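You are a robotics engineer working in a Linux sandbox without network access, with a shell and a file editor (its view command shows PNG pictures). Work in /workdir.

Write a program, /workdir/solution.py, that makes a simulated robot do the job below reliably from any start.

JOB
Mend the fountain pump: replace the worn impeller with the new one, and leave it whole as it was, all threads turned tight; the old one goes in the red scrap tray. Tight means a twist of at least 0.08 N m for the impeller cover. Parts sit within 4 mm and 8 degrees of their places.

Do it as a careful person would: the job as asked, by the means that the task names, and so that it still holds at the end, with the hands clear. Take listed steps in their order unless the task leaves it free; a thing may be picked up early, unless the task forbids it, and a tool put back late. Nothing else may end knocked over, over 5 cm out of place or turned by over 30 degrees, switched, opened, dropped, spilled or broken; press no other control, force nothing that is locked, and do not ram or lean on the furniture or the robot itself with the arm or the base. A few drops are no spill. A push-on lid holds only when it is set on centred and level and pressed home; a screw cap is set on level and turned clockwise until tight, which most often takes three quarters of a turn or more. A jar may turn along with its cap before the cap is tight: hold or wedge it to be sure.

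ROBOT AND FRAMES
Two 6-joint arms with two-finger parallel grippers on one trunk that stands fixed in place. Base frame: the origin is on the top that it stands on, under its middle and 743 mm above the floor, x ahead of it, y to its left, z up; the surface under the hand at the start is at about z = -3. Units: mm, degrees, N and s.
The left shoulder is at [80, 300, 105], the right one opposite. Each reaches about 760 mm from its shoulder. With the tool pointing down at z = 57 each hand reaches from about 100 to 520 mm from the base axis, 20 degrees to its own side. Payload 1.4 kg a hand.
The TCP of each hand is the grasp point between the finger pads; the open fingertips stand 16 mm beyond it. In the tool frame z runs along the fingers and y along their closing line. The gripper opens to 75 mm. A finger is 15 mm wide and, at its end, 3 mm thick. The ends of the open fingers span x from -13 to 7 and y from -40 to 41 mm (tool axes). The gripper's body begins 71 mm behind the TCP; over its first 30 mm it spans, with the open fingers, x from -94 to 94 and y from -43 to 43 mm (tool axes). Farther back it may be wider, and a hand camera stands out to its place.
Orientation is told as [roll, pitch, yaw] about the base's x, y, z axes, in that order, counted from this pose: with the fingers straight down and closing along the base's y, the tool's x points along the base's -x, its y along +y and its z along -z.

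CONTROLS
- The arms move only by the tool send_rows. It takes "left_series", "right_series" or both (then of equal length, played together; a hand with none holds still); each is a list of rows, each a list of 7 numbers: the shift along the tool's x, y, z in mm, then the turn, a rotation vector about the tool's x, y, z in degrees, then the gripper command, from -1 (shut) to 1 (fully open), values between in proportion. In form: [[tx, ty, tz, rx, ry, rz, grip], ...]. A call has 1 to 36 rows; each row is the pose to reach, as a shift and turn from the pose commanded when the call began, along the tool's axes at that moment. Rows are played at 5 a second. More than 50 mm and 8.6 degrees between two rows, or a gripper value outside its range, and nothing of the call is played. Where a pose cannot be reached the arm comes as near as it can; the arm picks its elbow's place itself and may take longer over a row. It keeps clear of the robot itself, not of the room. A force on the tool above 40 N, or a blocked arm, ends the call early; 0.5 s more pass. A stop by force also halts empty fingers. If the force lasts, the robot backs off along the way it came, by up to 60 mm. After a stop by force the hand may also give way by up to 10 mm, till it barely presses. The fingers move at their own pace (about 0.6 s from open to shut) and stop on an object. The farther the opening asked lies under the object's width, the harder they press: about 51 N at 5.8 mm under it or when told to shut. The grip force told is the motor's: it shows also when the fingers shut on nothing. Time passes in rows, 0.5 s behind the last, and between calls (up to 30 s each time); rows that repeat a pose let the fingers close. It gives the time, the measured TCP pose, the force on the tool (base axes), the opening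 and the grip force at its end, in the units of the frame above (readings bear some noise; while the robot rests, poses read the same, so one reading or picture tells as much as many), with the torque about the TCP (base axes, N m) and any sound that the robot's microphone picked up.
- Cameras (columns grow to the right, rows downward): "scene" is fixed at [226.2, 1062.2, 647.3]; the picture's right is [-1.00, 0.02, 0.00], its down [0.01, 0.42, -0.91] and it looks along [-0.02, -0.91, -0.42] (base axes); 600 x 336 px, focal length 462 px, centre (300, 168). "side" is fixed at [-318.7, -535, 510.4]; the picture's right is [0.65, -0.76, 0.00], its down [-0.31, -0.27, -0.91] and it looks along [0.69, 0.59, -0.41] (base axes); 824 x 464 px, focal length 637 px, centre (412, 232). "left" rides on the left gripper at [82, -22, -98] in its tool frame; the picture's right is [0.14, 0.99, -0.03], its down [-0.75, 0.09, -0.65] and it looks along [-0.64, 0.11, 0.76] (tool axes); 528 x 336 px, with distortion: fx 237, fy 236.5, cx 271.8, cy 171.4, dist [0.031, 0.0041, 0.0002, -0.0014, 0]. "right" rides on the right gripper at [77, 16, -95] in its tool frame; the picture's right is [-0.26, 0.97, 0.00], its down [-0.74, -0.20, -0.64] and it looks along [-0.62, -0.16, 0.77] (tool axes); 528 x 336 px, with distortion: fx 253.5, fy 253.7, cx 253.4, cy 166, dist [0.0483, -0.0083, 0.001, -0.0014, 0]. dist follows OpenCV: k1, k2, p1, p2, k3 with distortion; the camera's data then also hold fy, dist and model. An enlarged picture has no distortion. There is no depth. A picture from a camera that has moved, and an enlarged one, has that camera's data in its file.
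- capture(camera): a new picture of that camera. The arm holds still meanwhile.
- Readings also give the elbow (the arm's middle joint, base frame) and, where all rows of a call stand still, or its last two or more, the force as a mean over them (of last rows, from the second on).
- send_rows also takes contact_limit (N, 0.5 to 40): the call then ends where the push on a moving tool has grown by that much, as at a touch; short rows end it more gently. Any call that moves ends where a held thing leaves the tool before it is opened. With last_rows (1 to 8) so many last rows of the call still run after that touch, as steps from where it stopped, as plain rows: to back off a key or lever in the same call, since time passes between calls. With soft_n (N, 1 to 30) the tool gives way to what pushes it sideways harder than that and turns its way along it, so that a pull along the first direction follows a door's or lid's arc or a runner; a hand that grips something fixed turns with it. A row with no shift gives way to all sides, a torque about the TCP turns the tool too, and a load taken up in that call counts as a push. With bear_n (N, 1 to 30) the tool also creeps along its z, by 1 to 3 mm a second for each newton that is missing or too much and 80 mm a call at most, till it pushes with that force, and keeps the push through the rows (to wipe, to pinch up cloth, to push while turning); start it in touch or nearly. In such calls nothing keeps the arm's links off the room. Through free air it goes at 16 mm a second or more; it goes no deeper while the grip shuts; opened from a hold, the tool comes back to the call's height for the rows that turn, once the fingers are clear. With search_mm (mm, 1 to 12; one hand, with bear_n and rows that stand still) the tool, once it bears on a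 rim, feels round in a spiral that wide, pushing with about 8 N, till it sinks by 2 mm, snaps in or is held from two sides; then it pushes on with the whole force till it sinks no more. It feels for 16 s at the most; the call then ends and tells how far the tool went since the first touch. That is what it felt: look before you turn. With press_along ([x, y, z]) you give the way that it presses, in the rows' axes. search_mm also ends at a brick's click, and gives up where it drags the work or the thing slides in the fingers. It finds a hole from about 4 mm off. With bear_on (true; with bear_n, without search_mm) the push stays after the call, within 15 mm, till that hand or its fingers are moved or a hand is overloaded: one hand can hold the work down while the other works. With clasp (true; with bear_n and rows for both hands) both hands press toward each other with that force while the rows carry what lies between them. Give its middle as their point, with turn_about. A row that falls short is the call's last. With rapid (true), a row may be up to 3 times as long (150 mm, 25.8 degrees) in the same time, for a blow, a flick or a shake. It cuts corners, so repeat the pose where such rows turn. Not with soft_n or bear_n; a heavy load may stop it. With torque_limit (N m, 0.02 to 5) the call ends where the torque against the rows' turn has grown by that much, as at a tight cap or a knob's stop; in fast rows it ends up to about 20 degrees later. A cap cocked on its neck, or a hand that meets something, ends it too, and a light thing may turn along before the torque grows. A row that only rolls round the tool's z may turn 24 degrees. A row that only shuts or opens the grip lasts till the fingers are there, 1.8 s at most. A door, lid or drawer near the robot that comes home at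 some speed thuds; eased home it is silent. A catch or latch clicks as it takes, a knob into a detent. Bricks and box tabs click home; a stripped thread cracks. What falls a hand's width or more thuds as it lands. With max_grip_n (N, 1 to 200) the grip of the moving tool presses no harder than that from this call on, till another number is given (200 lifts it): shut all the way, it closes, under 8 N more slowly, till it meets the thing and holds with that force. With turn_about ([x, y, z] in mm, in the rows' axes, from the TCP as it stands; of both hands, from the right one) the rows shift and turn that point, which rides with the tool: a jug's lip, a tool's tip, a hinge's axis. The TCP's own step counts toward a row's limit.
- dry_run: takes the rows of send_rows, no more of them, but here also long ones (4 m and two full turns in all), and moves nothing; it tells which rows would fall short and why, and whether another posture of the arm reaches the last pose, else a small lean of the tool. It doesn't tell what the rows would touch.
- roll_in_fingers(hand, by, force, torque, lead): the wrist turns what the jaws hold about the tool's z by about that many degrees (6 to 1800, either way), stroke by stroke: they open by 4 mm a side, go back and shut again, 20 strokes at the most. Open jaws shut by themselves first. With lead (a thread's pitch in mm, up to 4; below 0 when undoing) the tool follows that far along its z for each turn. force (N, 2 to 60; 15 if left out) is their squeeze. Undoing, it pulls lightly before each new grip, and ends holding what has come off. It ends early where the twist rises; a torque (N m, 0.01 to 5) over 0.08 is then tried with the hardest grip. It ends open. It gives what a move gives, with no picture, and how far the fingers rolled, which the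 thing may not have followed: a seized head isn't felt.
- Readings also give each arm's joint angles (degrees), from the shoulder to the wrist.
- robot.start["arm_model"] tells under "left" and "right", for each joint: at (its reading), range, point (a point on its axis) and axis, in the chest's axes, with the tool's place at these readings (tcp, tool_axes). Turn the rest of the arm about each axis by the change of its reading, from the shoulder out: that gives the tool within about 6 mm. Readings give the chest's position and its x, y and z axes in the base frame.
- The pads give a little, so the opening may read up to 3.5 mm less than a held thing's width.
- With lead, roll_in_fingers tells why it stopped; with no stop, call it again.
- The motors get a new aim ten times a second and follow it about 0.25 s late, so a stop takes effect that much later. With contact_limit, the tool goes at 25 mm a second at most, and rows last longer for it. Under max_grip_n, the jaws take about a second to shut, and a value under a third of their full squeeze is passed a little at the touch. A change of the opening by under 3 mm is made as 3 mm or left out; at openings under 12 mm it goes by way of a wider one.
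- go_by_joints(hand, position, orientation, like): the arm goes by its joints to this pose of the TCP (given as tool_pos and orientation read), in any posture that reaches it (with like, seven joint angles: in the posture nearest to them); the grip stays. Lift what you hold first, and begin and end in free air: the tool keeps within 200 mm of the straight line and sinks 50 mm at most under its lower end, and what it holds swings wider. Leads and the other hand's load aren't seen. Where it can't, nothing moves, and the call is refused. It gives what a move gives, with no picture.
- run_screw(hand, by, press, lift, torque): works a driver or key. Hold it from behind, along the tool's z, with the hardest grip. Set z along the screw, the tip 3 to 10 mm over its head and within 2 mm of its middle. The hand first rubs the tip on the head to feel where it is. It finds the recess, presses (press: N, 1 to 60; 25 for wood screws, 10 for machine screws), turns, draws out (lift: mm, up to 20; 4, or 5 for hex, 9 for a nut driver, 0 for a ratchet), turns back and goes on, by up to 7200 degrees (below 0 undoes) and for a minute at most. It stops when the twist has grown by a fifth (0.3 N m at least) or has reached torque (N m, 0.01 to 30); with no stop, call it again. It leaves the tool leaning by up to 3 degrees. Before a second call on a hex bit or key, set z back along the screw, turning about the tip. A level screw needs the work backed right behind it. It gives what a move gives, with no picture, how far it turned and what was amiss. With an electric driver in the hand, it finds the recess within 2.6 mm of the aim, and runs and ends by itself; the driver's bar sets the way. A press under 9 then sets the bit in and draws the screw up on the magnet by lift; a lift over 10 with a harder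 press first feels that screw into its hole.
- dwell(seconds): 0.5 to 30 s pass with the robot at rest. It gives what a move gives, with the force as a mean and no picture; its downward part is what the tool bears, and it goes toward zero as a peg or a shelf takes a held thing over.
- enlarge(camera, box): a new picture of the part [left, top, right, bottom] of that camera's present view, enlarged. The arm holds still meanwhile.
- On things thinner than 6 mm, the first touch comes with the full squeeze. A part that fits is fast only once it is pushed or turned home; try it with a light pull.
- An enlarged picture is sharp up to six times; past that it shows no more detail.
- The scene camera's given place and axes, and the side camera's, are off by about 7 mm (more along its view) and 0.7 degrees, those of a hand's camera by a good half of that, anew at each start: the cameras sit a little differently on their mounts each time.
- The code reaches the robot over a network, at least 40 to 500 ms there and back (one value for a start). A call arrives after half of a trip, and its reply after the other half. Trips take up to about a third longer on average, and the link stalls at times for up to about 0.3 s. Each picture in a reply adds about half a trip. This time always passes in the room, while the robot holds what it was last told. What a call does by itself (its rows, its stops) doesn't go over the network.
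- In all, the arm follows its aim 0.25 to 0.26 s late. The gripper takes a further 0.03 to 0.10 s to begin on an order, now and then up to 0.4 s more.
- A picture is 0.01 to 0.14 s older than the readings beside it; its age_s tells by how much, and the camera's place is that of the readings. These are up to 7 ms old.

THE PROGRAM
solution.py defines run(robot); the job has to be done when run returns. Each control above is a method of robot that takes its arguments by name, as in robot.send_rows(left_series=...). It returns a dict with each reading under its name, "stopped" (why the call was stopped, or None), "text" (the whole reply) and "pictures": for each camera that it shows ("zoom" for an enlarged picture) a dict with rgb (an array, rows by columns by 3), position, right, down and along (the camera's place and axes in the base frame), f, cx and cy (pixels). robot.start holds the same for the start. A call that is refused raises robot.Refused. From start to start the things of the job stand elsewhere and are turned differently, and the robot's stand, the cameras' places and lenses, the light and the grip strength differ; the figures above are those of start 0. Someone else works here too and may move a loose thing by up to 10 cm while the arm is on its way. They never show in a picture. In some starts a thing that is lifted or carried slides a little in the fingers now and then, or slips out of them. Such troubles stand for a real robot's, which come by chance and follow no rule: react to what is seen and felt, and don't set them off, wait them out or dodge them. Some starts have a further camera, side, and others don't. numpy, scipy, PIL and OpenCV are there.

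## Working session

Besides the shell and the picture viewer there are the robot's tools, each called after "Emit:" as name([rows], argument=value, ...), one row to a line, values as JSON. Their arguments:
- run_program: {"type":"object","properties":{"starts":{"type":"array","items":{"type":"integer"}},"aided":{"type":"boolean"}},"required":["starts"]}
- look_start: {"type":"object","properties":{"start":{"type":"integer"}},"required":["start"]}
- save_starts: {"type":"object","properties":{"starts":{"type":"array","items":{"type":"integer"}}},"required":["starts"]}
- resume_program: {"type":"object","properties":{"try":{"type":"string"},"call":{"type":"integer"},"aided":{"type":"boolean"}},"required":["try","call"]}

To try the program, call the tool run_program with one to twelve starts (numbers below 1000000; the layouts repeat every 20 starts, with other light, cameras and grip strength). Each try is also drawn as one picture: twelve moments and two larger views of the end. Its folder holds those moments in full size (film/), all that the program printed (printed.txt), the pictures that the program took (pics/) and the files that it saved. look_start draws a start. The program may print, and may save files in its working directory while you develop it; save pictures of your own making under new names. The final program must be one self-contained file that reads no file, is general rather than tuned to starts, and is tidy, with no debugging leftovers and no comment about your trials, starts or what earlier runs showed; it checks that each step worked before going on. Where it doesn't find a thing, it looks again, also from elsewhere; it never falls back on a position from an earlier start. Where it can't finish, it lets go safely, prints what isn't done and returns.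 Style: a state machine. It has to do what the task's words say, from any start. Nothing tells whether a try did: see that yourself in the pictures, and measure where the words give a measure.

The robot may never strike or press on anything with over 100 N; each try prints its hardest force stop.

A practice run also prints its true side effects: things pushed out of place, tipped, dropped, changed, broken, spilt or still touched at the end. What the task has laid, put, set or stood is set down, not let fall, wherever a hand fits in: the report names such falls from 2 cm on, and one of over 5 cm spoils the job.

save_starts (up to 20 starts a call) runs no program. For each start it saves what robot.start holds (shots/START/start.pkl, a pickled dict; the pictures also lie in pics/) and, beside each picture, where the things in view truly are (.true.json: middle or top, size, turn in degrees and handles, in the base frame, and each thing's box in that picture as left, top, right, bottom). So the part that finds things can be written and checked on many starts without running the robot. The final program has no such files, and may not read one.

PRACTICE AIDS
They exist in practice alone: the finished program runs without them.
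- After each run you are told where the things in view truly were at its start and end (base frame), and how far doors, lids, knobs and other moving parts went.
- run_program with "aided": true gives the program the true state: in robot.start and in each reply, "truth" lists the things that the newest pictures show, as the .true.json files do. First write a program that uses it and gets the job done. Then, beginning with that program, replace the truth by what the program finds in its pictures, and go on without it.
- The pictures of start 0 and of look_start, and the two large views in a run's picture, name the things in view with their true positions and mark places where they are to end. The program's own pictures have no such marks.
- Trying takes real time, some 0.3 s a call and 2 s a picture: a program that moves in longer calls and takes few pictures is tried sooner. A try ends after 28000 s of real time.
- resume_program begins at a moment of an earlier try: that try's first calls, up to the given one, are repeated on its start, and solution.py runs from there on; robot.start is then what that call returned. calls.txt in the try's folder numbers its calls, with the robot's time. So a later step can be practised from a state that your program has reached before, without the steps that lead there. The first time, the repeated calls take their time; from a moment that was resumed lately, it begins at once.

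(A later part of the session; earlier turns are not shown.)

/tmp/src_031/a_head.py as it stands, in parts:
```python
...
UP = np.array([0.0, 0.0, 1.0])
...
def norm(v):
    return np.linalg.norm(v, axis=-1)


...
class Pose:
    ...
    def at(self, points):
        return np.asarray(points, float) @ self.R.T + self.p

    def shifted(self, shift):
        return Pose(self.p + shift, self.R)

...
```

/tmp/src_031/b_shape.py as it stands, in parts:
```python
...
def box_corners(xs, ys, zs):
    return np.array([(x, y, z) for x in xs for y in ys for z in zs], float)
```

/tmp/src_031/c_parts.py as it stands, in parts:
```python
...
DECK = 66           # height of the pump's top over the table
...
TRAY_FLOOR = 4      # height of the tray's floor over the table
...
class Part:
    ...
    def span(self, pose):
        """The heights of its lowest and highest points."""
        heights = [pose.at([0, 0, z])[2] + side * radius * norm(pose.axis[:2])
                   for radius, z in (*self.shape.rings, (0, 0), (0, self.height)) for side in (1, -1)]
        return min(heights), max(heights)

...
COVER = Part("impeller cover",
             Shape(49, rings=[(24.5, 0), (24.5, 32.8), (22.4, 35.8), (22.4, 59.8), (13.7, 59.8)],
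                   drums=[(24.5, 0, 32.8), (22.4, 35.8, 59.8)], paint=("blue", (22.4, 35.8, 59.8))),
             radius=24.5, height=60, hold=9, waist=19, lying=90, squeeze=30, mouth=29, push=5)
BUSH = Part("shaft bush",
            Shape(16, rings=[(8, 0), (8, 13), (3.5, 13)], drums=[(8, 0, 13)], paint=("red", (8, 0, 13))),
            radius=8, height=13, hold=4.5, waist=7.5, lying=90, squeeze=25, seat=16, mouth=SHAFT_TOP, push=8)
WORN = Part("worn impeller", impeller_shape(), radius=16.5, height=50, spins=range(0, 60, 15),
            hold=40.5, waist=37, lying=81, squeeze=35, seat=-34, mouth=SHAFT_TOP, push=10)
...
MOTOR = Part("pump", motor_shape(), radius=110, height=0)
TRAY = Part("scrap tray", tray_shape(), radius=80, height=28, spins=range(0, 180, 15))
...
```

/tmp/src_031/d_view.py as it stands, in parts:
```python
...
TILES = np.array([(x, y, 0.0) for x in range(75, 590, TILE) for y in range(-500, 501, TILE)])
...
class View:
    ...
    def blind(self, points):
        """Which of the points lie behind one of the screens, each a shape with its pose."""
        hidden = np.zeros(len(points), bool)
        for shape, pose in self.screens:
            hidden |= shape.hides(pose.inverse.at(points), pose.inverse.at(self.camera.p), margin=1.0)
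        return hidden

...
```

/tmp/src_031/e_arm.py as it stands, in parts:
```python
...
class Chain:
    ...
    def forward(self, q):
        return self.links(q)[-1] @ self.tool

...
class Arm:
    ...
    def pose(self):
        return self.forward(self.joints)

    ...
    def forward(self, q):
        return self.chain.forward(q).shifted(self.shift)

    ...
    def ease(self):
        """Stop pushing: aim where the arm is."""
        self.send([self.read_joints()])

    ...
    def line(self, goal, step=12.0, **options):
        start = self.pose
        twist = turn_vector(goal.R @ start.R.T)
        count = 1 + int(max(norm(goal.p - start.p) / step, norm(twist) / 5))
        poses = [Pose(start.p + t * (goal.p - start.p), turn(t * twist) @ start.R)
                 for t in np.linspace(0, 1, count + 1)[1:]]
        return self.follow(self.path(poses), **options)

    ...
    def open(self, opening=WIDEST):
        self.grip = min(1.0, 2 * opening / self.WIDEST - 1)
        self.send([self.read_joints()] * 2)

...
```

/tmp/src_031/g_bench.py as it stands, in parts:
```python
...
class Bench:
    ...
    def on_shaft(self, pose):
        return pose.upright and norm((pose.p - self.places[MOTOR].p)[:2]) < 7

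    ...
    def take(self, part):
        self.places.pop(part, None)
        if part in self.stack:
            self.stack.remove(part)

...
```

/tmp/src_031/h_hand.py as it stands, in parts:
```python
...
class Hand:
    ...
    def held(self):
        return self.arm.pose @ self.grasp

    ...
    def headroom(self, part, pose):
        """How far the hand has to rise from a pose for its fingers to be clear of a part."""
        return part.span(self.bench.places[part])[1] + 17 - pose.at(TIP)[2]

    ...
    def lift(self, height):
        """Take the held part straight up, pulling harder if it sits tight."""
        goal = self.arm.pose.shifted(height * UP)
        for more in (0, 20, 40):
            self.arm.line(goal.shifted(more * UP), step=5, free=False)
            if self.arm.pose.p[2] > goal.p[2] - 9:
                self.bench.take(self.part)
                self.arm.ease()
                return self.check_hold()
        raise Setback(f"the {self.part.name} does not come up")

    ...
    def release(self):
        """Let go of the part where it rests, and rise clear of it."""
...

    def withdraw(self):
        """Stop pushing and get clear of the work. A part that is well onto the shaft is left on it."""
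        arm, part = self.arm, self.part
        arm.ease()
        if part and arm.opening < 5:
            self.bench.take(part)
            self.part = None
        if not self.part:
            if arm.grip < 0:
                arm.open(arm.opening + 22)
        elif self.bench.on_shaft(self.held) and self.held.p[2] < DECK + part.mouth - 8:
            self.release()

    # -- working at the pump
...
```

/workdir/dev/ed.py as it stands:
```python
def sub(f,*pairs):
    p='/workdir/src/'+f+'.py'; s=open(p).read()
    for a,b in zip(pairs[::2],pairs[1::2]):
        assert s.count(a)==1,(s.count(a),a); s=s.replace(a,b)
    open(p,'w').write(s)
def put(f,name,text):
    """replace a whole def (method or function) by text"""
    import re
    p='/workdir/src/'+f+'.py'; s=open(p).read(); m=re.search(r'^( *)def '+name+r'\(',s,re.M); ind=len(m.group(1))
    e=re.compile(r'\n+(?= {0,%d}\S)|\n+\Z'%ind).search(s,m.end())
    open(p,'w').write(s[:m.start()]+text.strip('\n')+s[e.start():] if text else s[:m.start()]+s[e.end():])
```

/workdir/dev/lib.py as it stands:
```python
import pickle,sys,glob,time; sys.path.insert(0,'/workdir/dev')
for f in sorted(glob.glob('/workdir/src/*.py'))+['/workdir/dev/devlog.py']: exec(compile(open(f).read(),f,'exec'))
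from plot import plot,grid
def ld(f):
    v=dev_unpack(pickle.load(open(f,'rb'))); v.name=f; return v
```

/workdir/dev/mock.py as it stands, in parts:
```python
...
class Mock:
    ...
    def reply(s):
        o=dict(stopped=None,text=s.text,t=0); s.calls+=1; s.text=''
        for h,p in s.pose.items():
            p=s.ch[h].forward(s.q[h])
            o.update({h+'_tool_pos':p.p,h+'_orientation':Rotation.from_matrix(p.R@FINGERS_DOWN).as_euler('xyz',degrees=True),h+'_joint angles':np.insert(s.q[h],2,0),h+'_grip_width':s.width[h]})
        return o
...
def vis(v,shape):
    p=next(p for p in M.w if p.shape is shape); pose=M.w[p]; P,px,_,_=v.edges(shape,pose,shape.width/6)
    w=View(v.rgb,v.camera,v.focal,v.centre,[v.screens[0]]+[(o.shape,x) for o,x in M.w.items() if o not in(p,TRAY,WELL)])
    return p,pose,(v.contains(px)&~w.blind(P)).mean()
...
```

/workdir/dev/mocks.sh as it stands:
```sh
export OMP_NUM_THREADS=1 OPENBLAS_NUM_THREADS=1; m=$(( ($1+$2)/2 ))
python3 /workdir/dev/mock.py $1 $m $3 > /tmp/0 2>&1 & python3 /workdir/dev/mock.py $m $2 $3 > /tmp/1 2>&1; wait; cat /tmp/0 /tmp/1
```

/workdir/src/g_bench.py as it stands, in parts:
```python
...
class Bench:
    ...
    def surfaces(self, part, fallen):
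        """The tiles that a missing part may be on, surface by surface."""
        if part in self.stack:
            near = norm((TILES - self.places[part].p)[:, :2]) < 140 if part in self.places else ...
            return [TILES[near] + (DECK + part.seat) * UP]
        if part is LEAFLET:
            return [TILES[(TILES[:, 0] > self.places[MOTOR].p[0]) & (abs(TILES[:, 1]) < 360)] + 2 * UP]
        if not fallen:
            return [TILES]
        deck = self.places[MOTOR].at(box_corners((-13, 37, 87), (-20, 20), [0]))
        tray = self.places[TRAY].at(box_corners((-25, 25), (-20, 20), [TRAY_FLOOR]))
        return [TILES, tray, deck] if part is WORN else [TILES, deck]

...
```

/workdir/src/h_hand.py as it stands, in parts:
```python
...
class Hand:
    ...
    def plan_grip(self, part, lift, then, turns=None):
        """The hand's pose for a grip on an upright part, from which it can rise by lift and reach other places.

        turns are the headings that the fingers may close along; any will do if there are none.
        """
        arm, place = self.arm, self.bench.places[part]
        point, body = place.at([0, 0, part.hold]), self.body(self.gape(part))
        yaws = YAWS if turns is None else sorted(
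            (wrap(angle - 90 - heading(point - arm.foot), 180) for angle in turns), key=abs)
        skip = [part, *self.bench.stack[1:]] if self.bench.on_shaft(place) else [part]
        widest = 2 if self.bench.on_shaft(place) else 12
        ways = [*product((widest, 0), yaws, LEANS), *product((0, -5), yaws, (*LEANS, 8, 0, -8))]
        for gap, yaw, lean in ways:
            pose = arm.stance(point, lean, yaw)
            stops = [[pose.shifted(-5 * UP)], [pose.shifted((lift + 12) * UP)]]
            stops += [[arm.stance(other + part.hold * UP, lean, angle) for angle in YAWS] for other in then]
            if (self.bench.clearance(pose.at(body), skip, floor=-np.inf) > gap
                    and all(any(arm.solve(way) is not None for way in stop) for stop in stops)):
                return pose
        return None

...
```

```bash
cd /workdir && PYTHONPATH=dev python3 - <<'EOF'
from ed import *
sub('h_hand','''        for more in (0, 20, 40):
            self.arm.line(goal.shifted(more * UP), step=5, free=False)''','''        for force in (0, 7, 15):
            self.arm.line(goal, step=5, force=force * UP, free=False)''')
put('h_hand','withdraw','''    def withdraw(self):
        """Stop pushing and get clear of the work. A part that is well onto the shaft is left on it."""
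        arm, part = self.arm, self.part
        if part:
            self.bench.take(part)
        arm.ease()
        if not part or arm.opening < 5:
            self.part = None
            if arm.grip < 0:
                arm.open(arm.opening + 22)
        elif self.bench.on_shaft(self.held) and self.held.p[2] < DECK + part.mouth - 8:
            self.release()
''')
EOF
grep -n "def withdraw" -B3 -A18 src/h_hand.py; cat dev/mock.py
```

```text
475-            raise Setback(f"there is no bare place for the {self.part.name}")
476-        self.set_down(best)
477-
478:    def withdraw(self):
479-        """Stop pushing and get clear of the work. A part that is well onto the shaft is left on it."""
480-        arm, part = self.arm, self.part
481-        if part:
482-            self.bench.take(part)
483-        arm.ease()
484-        if not part or arm.opening < 5:
485-            self.part = None
486-            if arm.grip < 0:
487-                arm.open(arm.opening + 22)
488-        elif self.bench.on_shaft(self.held) and self.held.p[2] < DECK + part.mouth - 8:
489-            self.release()
490-
491-    # -- working at the pump
492-
493-    def thread(self, miss):
494-        """Start the held part onto the pump, aiming off the axis by miss. Returns whether it went on."""
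495-        arm, part = self.arm, self.part
496-        self.check_firm_hold()
"""mock.py first last [move]: planning only, with a perfect arm and perfect sight"""
from lib import *
import traceback,io,contextlib
class Mock:
    class Refused(Exception): pass
    def __init__(s,n,move):
        s.rng=np.random.default_rng(n); s.start=pickle.load(open(f'/workdir/shots/{n%20}/start.pkl','rb')); s.move=move
        import json
        T={t['name']:t for f in glob.glob(f'/workdir/shots/{n%20}/pics/*.true.json') for t in json.load(open(f))['things']}
        P=lambda k,z:Pose([*T[k]['centre'][:2],z],turn(UP*T[k]['yaw']))
        s.w={p:P('strainer cage',DECK+p.seat) for p in(MOTOR,WELL,WORN,BUSH,COVER,CAGE)}; s.w[NEW]=P('new impeller',0); s.w[TRAY]=P('scrap tray',0); s.leaf=P('pump leaflet',0); s.w[LEAFLET]=s.leaf@Pose([0,-97,2],turn(UP*90))
        s.w[WORN].R=turn(UP*s.rng.uniform(0,360))
        s.w0={p:x.R for p,x in s.w.items()}
        s.pose={h:Pose(s.start[h+'_tool_pos'],Rotation.from_euler('xyz',s.start[h+'_orientation'],degrees=True).as_matrix()@FINGERS_DOWN) for h in('left','right')}
        s.ch={h:Chain(s.start['arm_model'][h],np.array(s.start['chest position'])) for h in s.pose}; s.q={h:s.ch[h].home for h in s.pose}
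        s.off={h:s.rng.normal(0,[0,.5,.7,2.5,1.3,2]) for h in s.pose}
        s.width={h:75. for h in s.pose}; s.hold={h:None for h in s.pose}; s.rows=0; s.calls=0; s.job=None; s.turned=0; s.least=(99,); s.lleaf=(999,); s.ymax=0; s.drops=[]; s.text=''; s.turns=0
    def floor(s,p): return 4*(norm((p-s.w[TRAY].p)[:2])<50)
    def hand(s,h): return s.job.hands[h=='right']
    def true(s,h): a=s.hand(h).arm; return a.forward(s.q[h]+a.offsets)
    def reply(s):
        o=dict(stopped=None,text=s.text,t=0); s.calls+=1; s.text=''
        for h,p in s.pose.items():
            p=s.ch[h].forward(s.q[h])
            o.update({h+'_tool_pos':p.p,h+'_orientation':Rotation.from_matrix(p.R@FINGERS_DOWN).as_euler('xyz',degrees=True),h+'_joint angles':np.insert(s.q[h],2,0),h+'_grip_width':s.width[h]})
        return o
    def send_rows(s,left_series=None,right_series=None,**k):
        h='left' if left_series else 'right'; rows=left_series or right_series; p0=s.pose[h]; last=np.zeros(7); assert len(rows)<=36
        for r in np.array(rows):
            assert norm(r[:3]-last[:3])<50 and norm(turn_vector(turn(r[3:6])@turn(last[3:6]).T))<8.6; last=r; s.rows+=1
            s.pose[h]=p0@Pose(r[:3],turn(r[3:6])); q=s.ch[h].solve(s.pose[h],s.q[h],-.5); assert q is not None,('unreachable',s.q[h]); s.q[h]=q; T=s.true(h)
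            if s.hold[h]:
                p,g=s.hold[h]; new=T@g; on=norm((new.p-s.w[MOTOR].p)[:2])<8; floor=DECK+p.seat if on else s.floor(p.footing(new))
                fix=new.shifted(UP*max(0,floor-p.span(new)[0]))
                if p is COVER and on and (s.turned<360 or new.p[2]<DECK+4):
                    t=s.turned+wrap(heading(new.R[:,0])-heading(s.w[p].R[:,0])); s.turned=np.clip(t,0,360)
                    fix=Pose([*new.p[:2],DECK+s.turned/120],turn(UP*max(0,-t))@new.R) if s.turned<360 or new.p[2]<DECK+3 else fix
                if p is CAGE and on and new.p[2]<DECK-1 and len(s.job.steps)==1: s.text='heard: snap'
                a=s.hand(h).arm; q=a.chain.solve((fix@g.inverse).shifted(-a.shift),q+a.offsets,-20)-a.offsets; s.q[h]=q; s.w[p]=new=fix
                if 'drop' in s.move and not on and p.span(new)[0]>15 and s.rng.random()<.004 and len(s.drops)<2:
                    for k in range(99):
                        x=p.resting(s.rng.choice([0,p.lying,p.lying,p.lying,180*(p is not BUSH)]),s.rng.uniform(0,360)).shifted(new.p*[1,1,0]+turn(UP*s.rng.uniform(0,360))[0]*s.rng.uniform(0,90)); B=Bench(); B.places={o:y for o,y in s.w.items() if o is not p}
                        if min(norm(x.at([0,0,p.height/2])[:2]-c)-r for c,r,_ in B.obstacles())>p.radius+12 and s.leaf.inverse.at(x.p)[1]<-96-p.radius-10: break
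                    s.w[p]=x; s.hold[h]=None; s.width[h]=0; s.drops.append(f'{p.name[-5:]} {x.p.round()} {x.tilt:.0f} {heading(x.axis):.0f}'); s.pose[h]=s.ch[h].forward(s.q[h]); return dict(s.reply(),stopped='slip')
            if s.calls>4:
                B=Bench(); B.places={p:x for p,x in s.w.items() if (norm((x.p-T.at(TIP))[:2])>25 or p is MOTOR) and p is not LEAFLET}
                for x in s.hold.values(): x and B.places.pop(x[0],0)
                pts=T.at(s.hand(h).body(s.width[h]))
                if norm((s.w[MOTOR].p-T.at(TIP))[:2])>12 and pts[:,2].min()>8: s.least=min(s.least,(round(B.clearance(pts[pts[:,2]>20])),s.state))
                l=s.leaf.inverse.at(pts); s.lleaf=min(s.lleaf,(round(np.maximum((-96+l[:,2]*.45-l[:,1])*.9,abs(l[:,0])-210).min()),s.state)); s.ymax=max(s.ymax,abs(pts[:,1]).max())
        w=(rows[-1][6]+1)*37.5; T=s.true(h)
        if w>1:
            if s.hold[h]:
                p=s.hold[h][0]; x=s.w[p]
                if x.tilt>3: s.w[p]=p.resting(0 if x.tilt<25 else p.lying if x.tilt<150 else 180,heading(x.axis)).shifted(p.footing(x)-(x.axis*[1,1,0]*p.waist if x.tilt<25 else 0))
            s.hold[h]=None; s.width[h]=w
        elif not s.hold[h]:
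            c=[p for p in(CAGE,COVER,BUSH,WORN,NEW) if norm(s.w[p].at([0,0,p.hold if s.w[p].upright else p.waist])-T.at(TIP))<7]
            s.width[h]=2*c[0].radius-1.4 if c else 0; s.hold[h]=(c[0],T.inverse@s.w[c[0]]) if c else None
        return s.reply()
    def enlarge(s,camera,box):
        o=s.reply(); l=s.hand(camera).eye.lens; c=s.ch[camera].forward(s.q[camera])@l.camera
        assert min(box)>=0 and box[2]<=528 and box[3]<=336 and box[2]>box[0]+8,box
        o['pictures']={'zoom':dict(rgb=np.full((336,528,3),128,np.uint8),position=c.p,right=c.R[:,0],down=c.R[:,1],along=c.R[:,2],f=l.focal,cx=l.centre[0],cy=l.centre[1])}; return o
def vis(v,shape):
    p=next(p for p in M.w if p.shape is shape); pose=M.w[p]; P,px,_,_=v.edges(shape,pose,shape.width/6)
    w=View(v.rgb,v.camera,v.focal,v.centre,[v.screens[0]]+[(o.shape,x) for o,x in M.w.items() if o not in(p,TRAY,WELL)])
    return p,pose,(v.contains(px)&~w.blind(P)).mean()
def locate(v,shape,guess,reach,tilt=.5,rise=2):
    if shape.width==30: return Fit(guess,.9,0)
    p,pose,k=vis(v,shape); shown=np.ones(32)
    if p is WORN: shown[-24:]=np.repeat([0,1,1,0,1,1],4)
    return Fit(Pose(pose.p.copy(),pose.R),.7*min(1,k/.6)*(k>.3)*(norm(pose.p-guess.p)<reach+3+2*rise),shown)
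def scan(v,shape,att,tiles):
    p,pose,k=vis(v,shape); return [pose] if k>(.35 if p is LEAFLET else .55) and norm(pose.p-v.camera.p)<600 and norm((tiles-pose.p)[:,:2]).min()<70 else []
def cal(e,*a): e.arm.offsets=M.off[e.arm.side]
Hand.bareness=lambda h,s:(h.face(PATCH,Pose(s)),1)[1]; View.locate=locate; View.scan=scan; Eye.calibrate=cal; Arm.FRICTION=np.zeros(6); Arm.STIFFNESS=np.ones(6)*1e3
def dev_state(job,name):
    M.job=job; M.state=name
    M.turns+=name=='pick_up_fallen'
    if 'move' in M.move and name=='locate' and M.rng.random()<.25:
        c=[p for p in(CAGE,COVER,BUSH,NEW,TRAY) if M.w[p].p[2]<3 and not(p is TRAY and M.w[WORN].p[2]<10)]
        if not c: return
        p=c[M.rng.integers(len(c))]
        for k in range(30):
            x=M.w[p].shifted(turn(UP*M.rng.uniform(0,360))[0]*M.rng.uniform(30,100)); B=Bench(); B.places={o:y for o,y in M.w.items() if o is not p}
            if min(norm(x.p[:2]-c)-r for c,r,_ in B.obstacles())>p.radius+20 and M.leaf.inverse.at(x.p)[1]<-96-p.radius-20: M.w[p]=x; break
import lib; lib.dev_state=dev_state; lib.dev_log=lambda *a,**k:0
for n in range(int(sys.argv[1]),int(sys.argv[2])):
    M=Mock(n,' '.join(sys.argv[3:])); t0=time.time(); err=''; out=io.StringIO()
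    try:
        with contextlib.redirect_stdout(out): run(M)
    except Exception as e: err=f'{M.state}: {e!r} '+' '.join(f'{f.name}:{f.lineno}' for f in traceback.extract_tb(e.__traceback__)[2:])
    ok=all(norm(M.w[p].p-M.w[MOTOR].at([0,0,p.seat]))<2 for p in(NEW,BUSH,COVER,CAGE)) and norm(M.w[WORN].p-M.w[TRAY].p)<45 and M.turned<1
    err+=' spin '+' '.join(f'{wrap(heading(M.w[p].R[:,0])-heading(M.w0[o][:,0]),p.shape.period or 360):.0f}' for p,o in((NEW,WORN),(BUSH,BUSH),(COVER,COVER),(CAGE,CAGE)))
    print(n,'ok' if ok else 'FAIL',M.calls,M.rows,f'{time.time()-t0:.0f}s',*M.least,'leaf',*M.lleaf,'y',round(M.ymax),err,M.drops,M.turns,' | '.join(dict.fromkeys(l[-75:] for l in out.getvalue().split('\n') if l and 'slip' not in l and 'mended' not in l and 'Not done' not in l))[:300],flush=True)
```

```bash
cd /workdir && python3 - <<'EOF'
s=open('dev/mock.py').read()
s=s.replace("""        for r in np.array(rows):
""","""        cut=s.rng.integers(len(rows)) if 'fault' in s.move and s.rng.random()<.012 and s.calls>3 else -1
        for i,r in enumerate(np.array(rows)):
            if i==cut: s.faults.append(s.state[:7]+':'+s.job.part.name.split()[0 if s.job.part.shape.period else 1] if s.job.steps else 'end'); s.pose[h]=s.ch[h].forward(s.q[h]); return dict(s.reply(),stopped='slip fault')
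""")
s=s.replace("s.turns=0\n","s.turns=0; s.faults=[]; s.bad=[]\n",1)
s=s.replace("""                fix=new.shifted(""","""                if not on and norm((s.w[p].p-s.w[MOTOR].p)[:2])<8 and new.p[2]<DECK+p.mouth-1: s.bad.append(f'DRAG {p.name} {s.state} {s.faults[-1:]}')
                fix=new.shifted(""",1)
s=s.replace("""                if x.tilt>3: s.w[p]""","""                on=norm((x.p-s.w[MOTOR].p)[:2])<8
                if on and p is BUSH: s.w[p]=Pose([*x.p[:2],DECK+p.seat],x.R)
                if on and p is COVER: s.w[p]=Pose([*x.p[:2],DECK+s.turned/120],x.R)
                if not on and p.span(x)[0]>14: s.bad.append(f'FALL {p.name} {s.state} {p.span(x)[0]:.0f}'); s.w[p]=x=x.shifted(-p.span(x)[0]*UP)
                if x.tilt>3 and not on: s.w[p]""",1)
s=s.replace("""    p,pose,k=vis(v,shape); shown=np.ones(32)
""","""    p,pose,k=vis(v,shape); shown=np.ones(32)
    if 'fault' in M.move and M.rng.random()<.03: M.blind=(M.calls+M.rng.integers(1,4),p); M.faults.append('~'+M.state[:7]+':'+shape.name)
    if M.calls<getattr(M,'blind',(0,))[0] and M.blind[1] is p: k=0
""")
s=s.replace("print(n,'ok' if ok else 'FAIL',M.calls","""if 'fault' in M.move:
        print(n,'ok' if ok and 'mended' in out.getvalue() else 'FAIL',M.calls,len(M.faults),*M.least,*M.bad[:2],*([] if ok and 'mended' in out.getvalue() else [err,M.faults[-5:],out.getvalue()[-420:].replace('\\n',' | ')]),flush=True); continue
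    print(n,'ok' if ok else 'FAIL',*M.bad[:2],M.calls""")
open('dev/mock.py','w').write(s)
EOF
timeout 570 sh dev/mocks.sh 100 150 fault 2>&1 | cut -c1-700
```

```text
100 FAIL 230 3 12 survey  spin 26 0 0 0 ['~survey:cage', '~survey:leaflet', '~survey:cage'] pe object at 0x7ffac0034f30>, radius=80, height=28, spins=range(0, 180, 15), hold=0, waist=0, lying=0, squeeze=0, seat=0, mouth=0, push=0) | BUG survey:165 search:88 look_round:80 spot:171 candidates:158 surfaces:86 | Not done: take off the strainer cage, take off the impeller cover, take off the shaft bush, scrap the worn impeller, fit the new impeller, fit the shaft bush, fit the impeller cover, fit the strainer cage. | 
101 FAIL 231 1 15 survey  spin 25 0 0 0 ['~survey:cage'] pe object at 0x7ffac0034f30>, radius=80, height=28, spins=range(0, 180, 15), hold=0, waist=0, lying=0, squeeze=0, seat=0, mouth=0, push=0) | BUG survey:165 search:88 look_round:80 spot:171 candidates:158 surfaces:86 | Not done: take off the strainer cage, take off the impeller cover, take off the shaft bush, scrap the worn impeller, fit the new impeller, fit the shaft bush, fit the impeller cover, fit the strainer cage. | 
102 ok 561 7 13 survey
103 ok 486 7 12 survey
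104 ok 493 2 14 survey
105 ok 1051 25 14 survey
106 FAIL 230 3 13 survey  spin -26 0 0 0 ['survey:cage', '~survey:cage', '~survey:pump'] pe object at 0x7ffac0034f30>, radius=80, height=28, spins=range(0, 180, 15), hold=0, waist=0, lying=0, squeeze=0, seat=0, mouth=0, push=0) | BUG survey:165 search:88 look_round:80 spot:171 candidates:158 surfaces:86 | Not done: take off the strainer cage, take off the impeller cover, take off the shaft bush, scrap the worn impeller, fit the new impeller, fit the shaft bush, fit the impeller cover, fit the strainer cage. | 
107 ok 720 10 16 survey
108 FAIL 1022 20 16 put_aside  spin -0 -0 96 42 ['~locate:cover', '~put_on:new', 'tighten:cover', 'tighten:cover', 'locate:cover'] the left arm was stopped: slip fault | tighten: the impeller cover is no longer where it was | grip: the left arm was stopped: slip fault | tighten: the left arm was stopped: slip fault | unscrew: the left arm was stopped: slip fault | tighten: the left arm was stopped: slip fault | tighten: the left arm was stopped: slip fault | locate: the left arm was stopped: slip fault | Not done: fit the impeller cover, fit the strainer cage. | 
109 FAIL 244 8 15 survey  spin 21 0 0 0 ['~survey:cage', 'survey:cage', 'survey:cage', '~survey:cage', 'finish:cage'] pe object at 0x7ffac0034f30>, radius=80, height=28, spins=range(0, 180, 15), hold=0, waist=0, lying=0, squeeze=0, seat=0, mouth=0, push=0) | BUG survey:165 search:88 look_round:80 spot:171 candidates:158 surfaces:86 | Not done: take off the strainer cage, take off the impeller cover, take off the shaft bush, scrap the worn impeller, fit the new impeller, fit the shaft bush, fit the impeller cover, fit the strainer cage. | 
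110 ok 1140 24 1 grip
111 ok 516 7 12 survey
112 ok 524 6 13 survey
113 FAIL 207 3 15 survey  spin -18 0 0 0 ['survey:cage', 'survey:cage', 'survey:cage'] pe object at 0x7ffac0034f30>, radius=80, height=28, spins=range(0, 180, 15), hold=0, waist=0, lying=0, squeeze=0, seat=0, mouth=0, push=0) | BUG survey:165 search:88 look_round:80 spot:171 candidates:158 surfaces:86 | Not done: take off the strainer cage, take off the impeller cover, take off the shaft bush, scrap the worn impeller, fit the new impeller, fit the shaft bush, fit the impeller cover, fit the strainer cage. | 
114 FAIL 200 6 14 survey  spin -1 0 0 0 ['~survey:cage', 'survey:cage', '~survey:cage', 'survey:cage', 'survey:cage'] ht=28, spins=range(0, 180, 15), hold=0, waist=0, lying=0, squeeze=0, seat=0, mouth=0, push=0) | BUG survey:165 search:88 look_round:80 spot:171 candidates:158 surfaces:86 | survey: the left arm was stopped: slip fault | Not done: take off the strainer cage, take off the impeller cover, take off the shaft bush, scrap the worn impeller, fit the new impeller, fit the shaft bush, fit the impeller cover, fit the strainer cage. | 
115 FAIL 359 5 12 survey  spin -23 0 0 0 ['survey:cage', '~survey:leaflet', 'survey:cage', 'recover:cage', 'survey:cage'] pe object at 0x7ffac0034f30>, radius=80, height=28, spins=range(0, 180, 15), hold=0, waist=0, lying=0, squeeze=0, seat=0, mouth=0, push=0) | BUG survey:165 search:88 look_round:80 spot:171 candidates:158 surfaces:86 | Not done: take off the strainer cage, take off the impeller cover, take off the shaft bush, scrap the worn impeller, fit the new impeller, fit the shaft bush, fit the impeller cover, fit the strainer cage. | 
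116 FAIL 219 8 13 recover  spin 16 0 0 0 ['survey:cage', '~survey:cage', '~survey:cage', '~survey:leaflet', 'recover:cage'] pe object at 0x7ffac0034f30>, radius=80, height=28, spins=range(0, 180, 15), hold=0, waist=0, lying=0, squeeze=0, seat=0, mouth=0, push=0) | BUG survey:165 search:88 look_round:80 spot:171 candidates:158 surfaces:86 | Not done: take off the strainer cage, take off the impeller cover, take off the shaft bush, scrap the worn impeller, fit the new impeller, fit the shaft bush, fit the impeller cover, fit the strainer cage. | 
117 ok 601 8 12 grip
118 FAIL 201 2 14 survey  spin -2 0 0 0 ['survey:cage', 'survey:cage'] pe object at 0x7ffac0034f30>, radius=80, height=28, spins=range(0, 180, 15), hold=0, waist=0, lying=0, squeeze=0, seat=0, mouth=0, push=0) | BUG survey:165 search:88 look_round:80 spot:171 candidates:158 surfaces:86 | Not done: take off the strainer cage, take off the impeller cover, take off the shaft bush, scrap the worn impeller, fit the new impeller, fit the shaft bush, fit the impeller cover, fit the strainer cage. | 
119 FAIL 238 2 12 survey  spin 28 0 0 0 ['survey:cage', '~survey:leaflet'] pe object at 0x7ffac0034f30>, radius=80, height=28, spins=range(0, 180, 15), hold=0, waist=0, lying=0, squeeze=0, seat=0, mouth=0, push=0) | BUG survey:165 search:88 look_round:80 spot:171 candidates:158 surfaces:86 | Not done: take off the strainer cage, take off the impeller cover, take off the shaft bush, scrap the worn impeller, fit the new impeller, fit the shaft bush, fit the impeller cover, fit the strainer cage. | 
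120 ok 866 16 12 grip
121 FAIL 233 7 19 survey  spin 17 0 0 0 ['~survey:cage', 'survey:cage', '~survey:cage', 'survey:cage', '~survey:cage'] pe object at 0x7ffac0034f30>, radius=80, height=28, spins=range(0, 180, 15), hold=0, waist=0, lying=0, squeeze=0, seat=0, mouth=0, push=0) | BUG survey:165 search:88 look_round:80 spot:171 candidates:158 surfaces:86 | Not done: take off the strainer cage, take off the impeller cover, take off the shaft bush, scrap the worn impeller, fit the new impeller, fit the shaft bush, fit the impeller cover, fit the strainer cage. | 
122 FAIL 224 3 19 survey  spin -6 0 0 0 ['~survey:cage', '~survey:cage', 'survey:cage'] pe object at 0x7ffac0034f30>, radius=80, height=28, spins=range(0, 180, 15), hold=0, waist=0, lying=0, squeeze=0, seat=0, mouth=0, push=0) | BUG survey:165 search:88 look_round:80 spot:171 candidates:158 surfaces:86 | Not done: take off the strainer cage, take off the impeller cover, take off the shaft bush, scrap the worn impeller, fit the new impeller, fit the shaft bush, fit the impeller cover, fit the strainer cage. | 
123 FAIL 230 5 12 survey  spin -22 0 0 0 ['~survey:cage', 'survey:cage', '~survey:cage', '~survey:leaflet', '~survey:pump'] pe object at 0x7ffac0034f30>, radius=80, height=28, spins=range(0, 180, 15), hold=0, waist=0, lying=0, squeeze=0, seat=0, mouth=0, push=0) | BUG survey:165 search:88 look_round:80 spot:171 candidates:158 surfaces:86 | Not done: take off the strainer cage, take off the impeller cover, take off the shaft bush, scrap the worn impeller, fit the new impeller, fit the shaft bush, fit the impeller cover, fit the strainer cage. | 
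124 FAIL 219 4 15 survey  spin -12 0 0 0 ['~survey:cage', 'survey:cage', '~survey:cage', '~survey:pump'] pe object at 0x7ffac0034f30>, radius=80, height=28, spins=range(0, 180, 15), hold=0, waist=0, lying=0, squeeze=0, seat=0, mouth=0, push=0) | BUG survey:165 search:88 look_round:80 spot:171 candidates:158 surfaces:86 | Not done: take off the strainer cage, take off the impeller cover, take off the shaft bush, scrap the worn impeller, fit the new impeller, fit the shaft bush, fit the impeller cover, fit the strainer cage. | 
125 FAIL 190 3 18 survey  spin 3 0 0 0 ['survey:cage', 'survey:cage', 'recover:cage'] pe object at 0x7f4ed2928f30>, radius=80, height=28, spins=range(0, 180, 15), hold=0, waist=0, lying=0, squeeze=0, seat=0, mouth=0, push=0) | BUG survey:165 search:88 look_round:80 spot:171 candidates:158 surfaces:86 | Not done: take off the strainer cage, take off the impeller cover, take off the shaft bush, scrap the worn impeller, fit the new impeller, fit the shaft bush, fit the impeller cover, fit the strainer cage. | 
126 ok 1097 19 12 grip
127 ok 606 15 16 survey
128 FAIL 434 8 18 survey  spin 2 0 0 0 ['~survey:cage', 'survey:cage', '~survey:cage', '~survey:cage', 'survey:cage'] pe object at 0x7f4ed2928f30>, radius=80, height=28, spins=range(0, 180, 15), hold=0, waist=0, lying=0, squeeze=0, seat=0, mouth=0, push=0) | BUG survey:165 search:88 look_round:80 spot:171 candidates:158 surfaces:86 | Not done: take off the strainer cage, take off the impeller cover, take off the shaft bush, scrap the worn impeller, fit the new impeller, fit the shaft bush, fit the impeller cover, fit the strainer cage. | 
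129 ok 600 7 15 survey
130 ok 868 19 1 grip
131 ok 620 7 12 survey
132 FAIL 201 1 15 survey  spin 2 0 0 0 ['survey:cage'] pe object at 0x7f4ed2928f30>, radius=80, height=28, spins=range(0, 180, 15), hold=0, waist=0, lying=0, squeeze=0, seat=0, mouth=0, push=0) | BUG survey:165 search:88 look_round:80 spot:171 candidates:158 surfaces:86 | Not done: take off the strainer cage, take off the impeller cover, take off the shaft bush, scrap the worn impeller, fit the new impeller, fit the shaft bush, fit the impeller cover, fit the strainer cage. | 
133 FAIL 239 2 14 survey  spin 16 0 0 0 ['~survey:cage', 'survey:cage'] pe object at 0x7f4ed2928f30>, radius=80, height=28, spins=range(0, 180, 15), hold=0, waist=0, lying=0, squeeze=0, seat=0, mouth=0, push=0) | BUG survey:165 search:88 look_round:80 spot:171 candidates:158 surfaces:86 | Not done: take off the strainer cage, take off the impeller cover, take off the shaft bush, scrap the worn impeller, fit the new impeller, fit the shaft bush, fit the impeller cover, fit the strainer cage. | 
134 FAIL 188 4 14 survey  spin -28 0 0 0 ['~survey:cage', '~survey:cage', 'recover:cage', 'recover:cage'] pe object at 0x7f4ed2928f30>, radius=80, height=28, spins=range(0, 180, 15), hold=0, waist=0, lying=0, squeeze=0, seat=0, mouth=0, push=0) | BUG survey:165 search:88 look_round:80 spot:171 candidates:158 surfaces:86 | Not done: take off the strainer cage, take off the impeller cover, take off the shaft bush, scrap the worn impeller, fit the new impeller, fit the shaft bush, fit the impeller cover, fit the strainer cage. | 
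135 FAIL 352 5 12 survey  spin -27 0 0 0 ['~survey:cage', 'survey:cage', '~survey:leaflet', 'survey:cage', 'recover:cage'] pe object at 0x7f4ed2928f30>, radius=80, height=28, spins=range(0, 180, 15), hold=0, waist=0, lying=0, squeeze=0, seat=0, mouth=0, push=0) | BUG survey:165 search:88 look_round:80 spot:171 candidates:158 surfaces:86 | Not done: take off the strainer cage, take off the impeller cover, take off the shaft bush, scrap the worn impeller, fit the new impeller, fit the shaft bush, fit the impeller cover, fit the strainer cage. | 
136 ok 806 13 13 survey
137 FAIL 250 6 12 survey  spin -19 0 0 0 ['survey:cage', '~survey:cage', '~survey:cage', '~survey:cage', '~survey:cage'] pe object at 0x7f4ed2928f30>, radius=80, height=28, spins=range(0, 180, 15), hold=0, waist=0, lying=0, squeeze=0, seat=0, mouth=0, push=0) | BUG survey:165 search:88 look_round:80 spot:171 candidates:158 surfaces:86 | Not done: take off the strainer cage, take off the impeller cover, take off the shaft bush, scrap the worn impeller, fit the new impeller, fit the shaft bush, fit the impeller cover, fit the strainer cage. | 
138 FAIL 179 7 13 survey  spin 7 0 0 0 ['~survey:cage', 'survey:cage', 'recover:cage', '~survey:pump', 'recover:cage'] pe object at 0x7f4ed2928f30>, radius=80, height=28, spins=range(0, 180, 15), hold=0, waist=0, lying=0, squeeze=0, seat=0, mouth=0, push=0) | BUG survey:165 search:88 look_round:80 spot:171 candidates:158 surfaces:86 | Not done: take off the strainer cage, take off the impeller cover, take off the shaft bush, scrap the worn impeller, fit the new impeller, fit the shaft bush, fit the impeller cover, fit the strainer cage. | 
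139 FAIL 221 5 14 survey  spin -18 0 0 0 ['~survey:cage', '~survey:cage', '~survey:cage', 'survey:cage', 'survey:cage'] pe object at 0x7f4ed2928f30>, radius=80, height=28, spins=range(0, 180, 15), hold=0, waist=0, lying=0, squeeze=0, seat=0, mouth=0, push=0) | BUG survey:165 search:88 look_round:80 spot:171 candidates:158 surfaces:86 | Not done: take off the strainer cage, take off the impeller cover, take off the shaft bush, scrap the worn impeller, fit the new impeller, fit the shaft bush, fit the impeller cover, fit the strainer cage. | 
140 FAIL 217 3 17 survey  spin 27 0 0 0 ['survey:cage', 'survey:cage', '~survey:leaflet'] pe object at 0x7f4ed2928f30>, radius=80, height=28, spins=range(0, 180, 15), hold=0, waist=0, lying=0, squeeze=0, seat=0, mouth=0, push=0) | BUG survey:165 search:88 look_round:80 spot:171 candidates:158 surfaces:86 | Not done: take off the strainer cage, take off the impeller cover, take off the shaft bush, scrap the worn impeller, fit the new impeller, fit the shaft bush, fit the impeller cover, fit the strainer cage. | 
141 FAIL 270 9 15 recover  spin -20 0 0 0 ['~survey:cage', '~survey:cage', 'survey:cage', '~survey:cage', '~survey:leaflet'] pe object at 0x7f4ed2928f30>, radius=80, height=28, spins=range(0, 180, 15), hold=0, waist=0, lying=0, squeeze=0, seat=0, mouth=0, push=0) | BUG survey:165 search:88 look_round:80 spot:171 candidates:158 surfaces:86 | Not done: take off the strainer cage, take off the impeller cover, take off the shaft bush, scrap the worn impeller, fit the new impeller, fit the shaft bush, fit the impeller cover, fit the strainer cage. | 
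142 ok 848 13 13 survey
143 FAIL 203 4 13 survey  spin 15 0 0 0 ['survey:cage', '~survey:cage', '~survey:pump', '~survey:pump'] pe object at 0x7f4ed2928f30>, radius=80, height=28, spins=range(0, 180, 15), hold=0, waist=0, lying=0, squeeze=0, seat=0, mouth=0, push=0) | BUG survey:165 search:88 look_round:80 spot:171 candidates:158 surfaces:86 | Not done: take off the strainer cage, take off the impeller cover, take off the shaft bush, scrap the worn impeller, fit the new impeller, fit the shaft bush, fit the impeller cover, fit the strainer cage. | 
144 FAIL 236 3 15 survey  spin -14 0 0 0 ['~survey:cage', '~survey:pump', '~survey:leaflet'] pe object at 0x7f4ed2928f30>, radius=80, height=28, spins=range(0, 180, 15), hold=0, waist=0, lying=0, squeeze=0, seat=0, mouth=0, push=0) | BUG survey:165 search:88 look_round:80 spot:171 candidates:158 surfaces:86 | Not done: take off the strainer cage, take off the impeller cover, take off the shaft bush, scrap the worn impeller, fit the new impeller, fit the shaft bush, fit the impeller cover, fit the strainer cage. | 
145 FAIL 217 8 14 survey  spin -26 0 0 0 ['~survey:cage', '~survey:cage', 'survey:cage', '~survey:cage', '~survey:leaflet'] pe object at 0x7f4ed2928f30>, radius=80, height=28, spins=range(0, 180, 15), hold=0, waist=0, lying=0, squeeze=0, seat=0, mouth=0, push=0) | BUG survey:165 search:88 look_round:80 spot:171 candidates:158 surfaces:86 | Not done: take off the strainer cage, take off the impeller cover, take off the shaft bush, scrap the worn impeller, fit the new impeller, fit the shaft bush, fit the impeller cover, fit the strainer cage. | 
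146 ok 595 16 13 survey
147 FAIL 244 5 16 survey  spin 15 0 0 0 ['~survey:cage', '~survey:cage', '~survey:cage', '~survey:pump', 'finish:cage'] pe object at 0x7f4ed2928f30>, radius=80, height=28, spins=range(0, 180, 15), hold=0, waist=0, lying=0, squeeze=0, seat=0, mouth=0, push=0) | BUG survey:165 search:88 look_round:80 spot:171 candidates:158 surfaces:86 | Not done: take off the strainer cage, take off the impeller cover, take off the shaft bush, scrap the worn impeller, fit the new impeller, fit the shaft bush, fit the impeller cover, fit the strainer cage. | 
148 ok 504 4 15 survey
149 FAIL 191 2 15 survey  spin 7 0 0 0 ['survey:cage', 'survey:cage'] pe object at 0x7f4ed2928f30>, radius=80, height=28, spins=range(0, 180, 15), hold=0, waist=0, lying=0, squeeze=0, seat=0, mouth=0, push=0) | BUG survey:165 search:88 look_round:80 spot:171 candidates:158 surfaces:86 | Not done: take off the strainer cage, take off the impeller cover, take off the shaft bush, scrap the worn impeller, fit the new impeller, fit the shaft bush, fit the impeller cover, fit the strainer cage. | 
```

```bash
cd /workdir && PYTHONPATH=dev python3 - <<'EOF'
from ed import *
sub('g_bench','''        tray = self.places[TRAY].at(box_corners((-25, 25), (-20, 20), [TRAY_FLOOR]))
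        return [TILES, tray, deck] if part is WORN else [TILES, deck]''','''        if part is WORN:
            return [TILES, self.places[TRAY].at(box_corners((-25, 25), (-20, 20), [TRAY_FLOOR])), deck]
        return [TILES, deck]''')
s=open('dev/mock.py').read()
s=s.replace("[err,M.faults[-5:],out.getvalue()[-420:].replace('\\n',' | ')]","[M.faults[-3:],' | '.join(dict.fromkeys(l[:70] for l in out.getvalue().split('\\n')[-16:] if l and 'slip' not in l))[-330:]]")
open('dev/mock.py','w').write(s)
EOF
timeout 575 sh dev/mocks.sh 100 140 fault >/dev/null 2>&1; cat /tmp/0 /tmp/1 | awk '$2!="ok" || NF>6 || $5<8 {print} $2=="ok"{n++} END{print n" ok of "NR}' | cut -c1-480
```

```text
108 FAIL 1022 20 16 put_aside ['tighten:cover', 'tighten:cover', 'locate:cover'] tighten: the impeller cover is no longer where it was | Not done: fit the impeller cover, fit the strainer cage.
110 ok 1140 24 1 grip
113 ok 863 12 4 grip
115 ok 857 13 5 scrap
122 FAIL 919 20 19 put_on ['locate:cage', '~locate:cage', 'recover:cage'] grip: the left hand cannot reach [335.  93. 215.] | Not done: fit the strainer cage.
130 ok 868 19 1 grip
38 ok of 40
```

```bash
cd /workdir && PYTHONPATH=dev python3 - <<'EOF'
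from ed import *
sub('h_hand','''            stops = [[pose.shifted(-5 * UP)], [pose.shifted((lift + 12) * UP)]]''','''            stops = [[pose.shifted(height * UP)] for height in (-5, max(lift + 12, self.headroom(part, pose)))]''')
EOF
timeout 575 sh dev/mocks.sh 200 236 "fault drop move" >/dev/null 2>&1; cat /tmp/0 /tmp/1 | awk '$2!="ok" || NF>6 || $5<1 {print} $2=="ok"{n++} END{print n" ok of "NR}' | cut -c1-480
```

```text
202 ok 1057 14 -5 put_aside
204 FAIL 523 14 15 survey ['~locate:new', 'locate:new', 'locate:new'] grip: the shaft bush is no longer where it was | shove_free: neither hand can get at the new impeller | locate: the new impeller is nowhere to be seen | Not done: fit the new impeller, fit the shaft bush, fit the impeller c
206 FAIL 769 17 3 pick_up_fallen ['~put_on:new', 'tighten:cover', 'unscrew:cover'] grip: the strainer cage is no longer where it was | unscrew: the impeller cover is no longer where it was | grip: the impeller cover is no longer where it was | Not done: fit the impeller cover, fit the strainer cage.
207 ok 1366 33 -11 grip
209 ok 1133 18 0 pick_up_fallen
212 FAIL 872 18 2 grip ['locate:cover', '~locate:cover', 'lift:cover'] tighten: the left hand cannot reach [325. 149.  92.] | put_on: the impeller cover is not in the fingers as it should be | Not done: fit the impeller cover, fit the strainer cage.
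214 FAIL 1000 29 8 pick_up_fallen ['grip:cover', 'locate:cover', 'tighten:cover'] unscrew: the impeller cover is no longer where it was | Not done: fit the impeller cover, fit the strainer cage.
215 FAIL 713 12 -13 recover ['grip:cage', '~put_on:cage', '~put_on:cage'] grip: the impeller cover is no longer where it was | lift: the strainer cage is not in the fingers as it should be | press_home: the strainer cage is not in the fingers as it should be | put_on: the strainer cage is not in the fingers as it should be | Not done: fit the strainer cage.
216 FAIL 1310 29 12 pick_up_fallen ['~locate:cover', '~put_on:cover', 'tighten:cover'] put_on: the new impeller is not in the fingers as it should be | grip: the impeller cover is no longer where it was | Not done: fit the impeller cover, fit the strainer cage.
220 ok 849 16 0 grip
224 ok 658 12 -25 pick_up_fallen
228 ok 856 15 -16 recover
229 ok 839 12 0 pick_up_fallen
230 FAIL 1372 30 8 pick_up_fallen ['~locate:cage', 'pick_up:cage', '~pick_up:cage'] check_seated: the strainer cage is not down on its seat | lift: the strainer cage is not in the fingers as it should be | put_aside: the strainer cage does not stand where it was set down | pick_up_fallen: the strainer cage is not in the fingers as it should b | The pump is mended.
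231 FAIL 964 28 -1 pick_up_fallen ['locate:cover', '~locate:cover', '~pick_up:cover'] put_on: the impeller cover is not in the fingers as it should be | pick_up_fallen: the impeller cover is not in the fingers as it should  | Not done: fit the impeller cover, fit the strainer cage.
28 ok of 36
```

```bash
cd /workdir && python3 - <<'EOF'
s=open('dev/mock.py').read()
s=s.replace("    if 'fault' in M.move:\n        print(n","    if 'full' in M.move: print(out.getvalue()[-1500:],{p.name[-6:]:(x.p.round().tolist(),round(x.tilt)) for p,x in M.w.items()},M.turned,M.drops)\n    if 'fault' in M.move:\n        print(n")
open('dev/mock.py','w').write(s)
EOF
export OMP_NUM_THREADS=1 OPENBLAS_NUM_THREADS=1; (python3 dev/mock.py 230 231 fault drop move full > /tmp/a &  python3 dev/mock.py 212 213 fault drop move full > /tmp/b; wait); tail -8 /tmp/a | cut -c1-600; echo; tail -16 /tmp/b | cut -c1-600
```

```text
lift: the strainer cage is not in the fingers as it should be
put_aside: the left arm was stopped: slip
pick_up_fallen: the left arm was stopped: slip fault
put_aside: the strainer cage does not stand where it was set down
pick_up_fallen: the strainer cage is not in the fingers as it should be
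The pump is mended.
 {'pump': ([274.0, 73.0, 66.0], 0), 'shaft': ([274.0, 73.0, 66.0], 0), 'peller': ([274.0, 73.0, 32.0], 0), 't bush': ([274.0, 73.0, 82.0], 0), ' cover': ([274.0, 73.0, 66.0], 0), 'r cage': ([274.0, 73.0, 66.0], 0), 'p tray': ([295.0, -181.0, 0.0], 0), 'eaflet': ([489.0, 5.0, 2.0], 0)} 0.0 ['eller [ 194. -108.   50.] 180 -169', ' cage [279. 211.  29.] 90 -106']
230 FAIL 1372 30 8 pick_up_fallen ['~locate:cage', 'pick_up:cage', '~pick_up:cage'] check_seated: the strainer cage is not down on its seat | lift: the strainer cage is not in the fingers as it should be | put_aside: the strainer cage does not stand where it was set down | pick_up_fallen: the strainer cage is not in the fingers as it should b | The pump is mended.

put_on: the left arm was stopped: slip
pick_up_fallen: the left arm was stopped: slip fault
put_on: the left arm was stopped: slip
tighten: the left hand cannot reach [325. 149.  92.]
grip: the left arm was stopped: slip fault
tighten: the left arm was stopped: slip fault
tighten: the left arm was stopped: slip fault
unscrew: the left arm was stopped: slip fault
put_on: the impeller cover is not in the fingers as it should be
put_on: the left arm was stopped: slip fault
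put_on: the impeller cover is not in the fingers as it should be
locate: the left arm was stopped: slip fault
lift: the left arm was stopped: slip fault
Not done: fit the impeller cover, fit the strainer cage.
 {'pump': ([320.0, 144.0, 66.0], 0), 'shaft': ([320.0, 144.0, 66.0], 0), 'peller': ([320.0, 144.0, 32.0], 0), 't bush': ([320.0, 144.0, 82.0], 0), ' cover': ([160.0, 40.0, 0.0], 0), 'r cage': ([372.0, 275.0, 0.0], 0), 'p tray': ([306.0, -149.0, 0.0], 0), 'eaflet': ([565.0, 230.0, 2.0], 0)} 360.0 [' bush [238. 488.   8.] 90 163', ' bush [228.  77.   0.] 0 0']
212 FAIL 872 18 2 grip ['locate:cover', '~locate:cover', 'lift:cover'] tighten: the left hand cannot reach [325. 149.  92.] | put_on: the impeller cover is not in the fingers as it should be | Not done: fit the impeller cover, fit the strainer cage.
```

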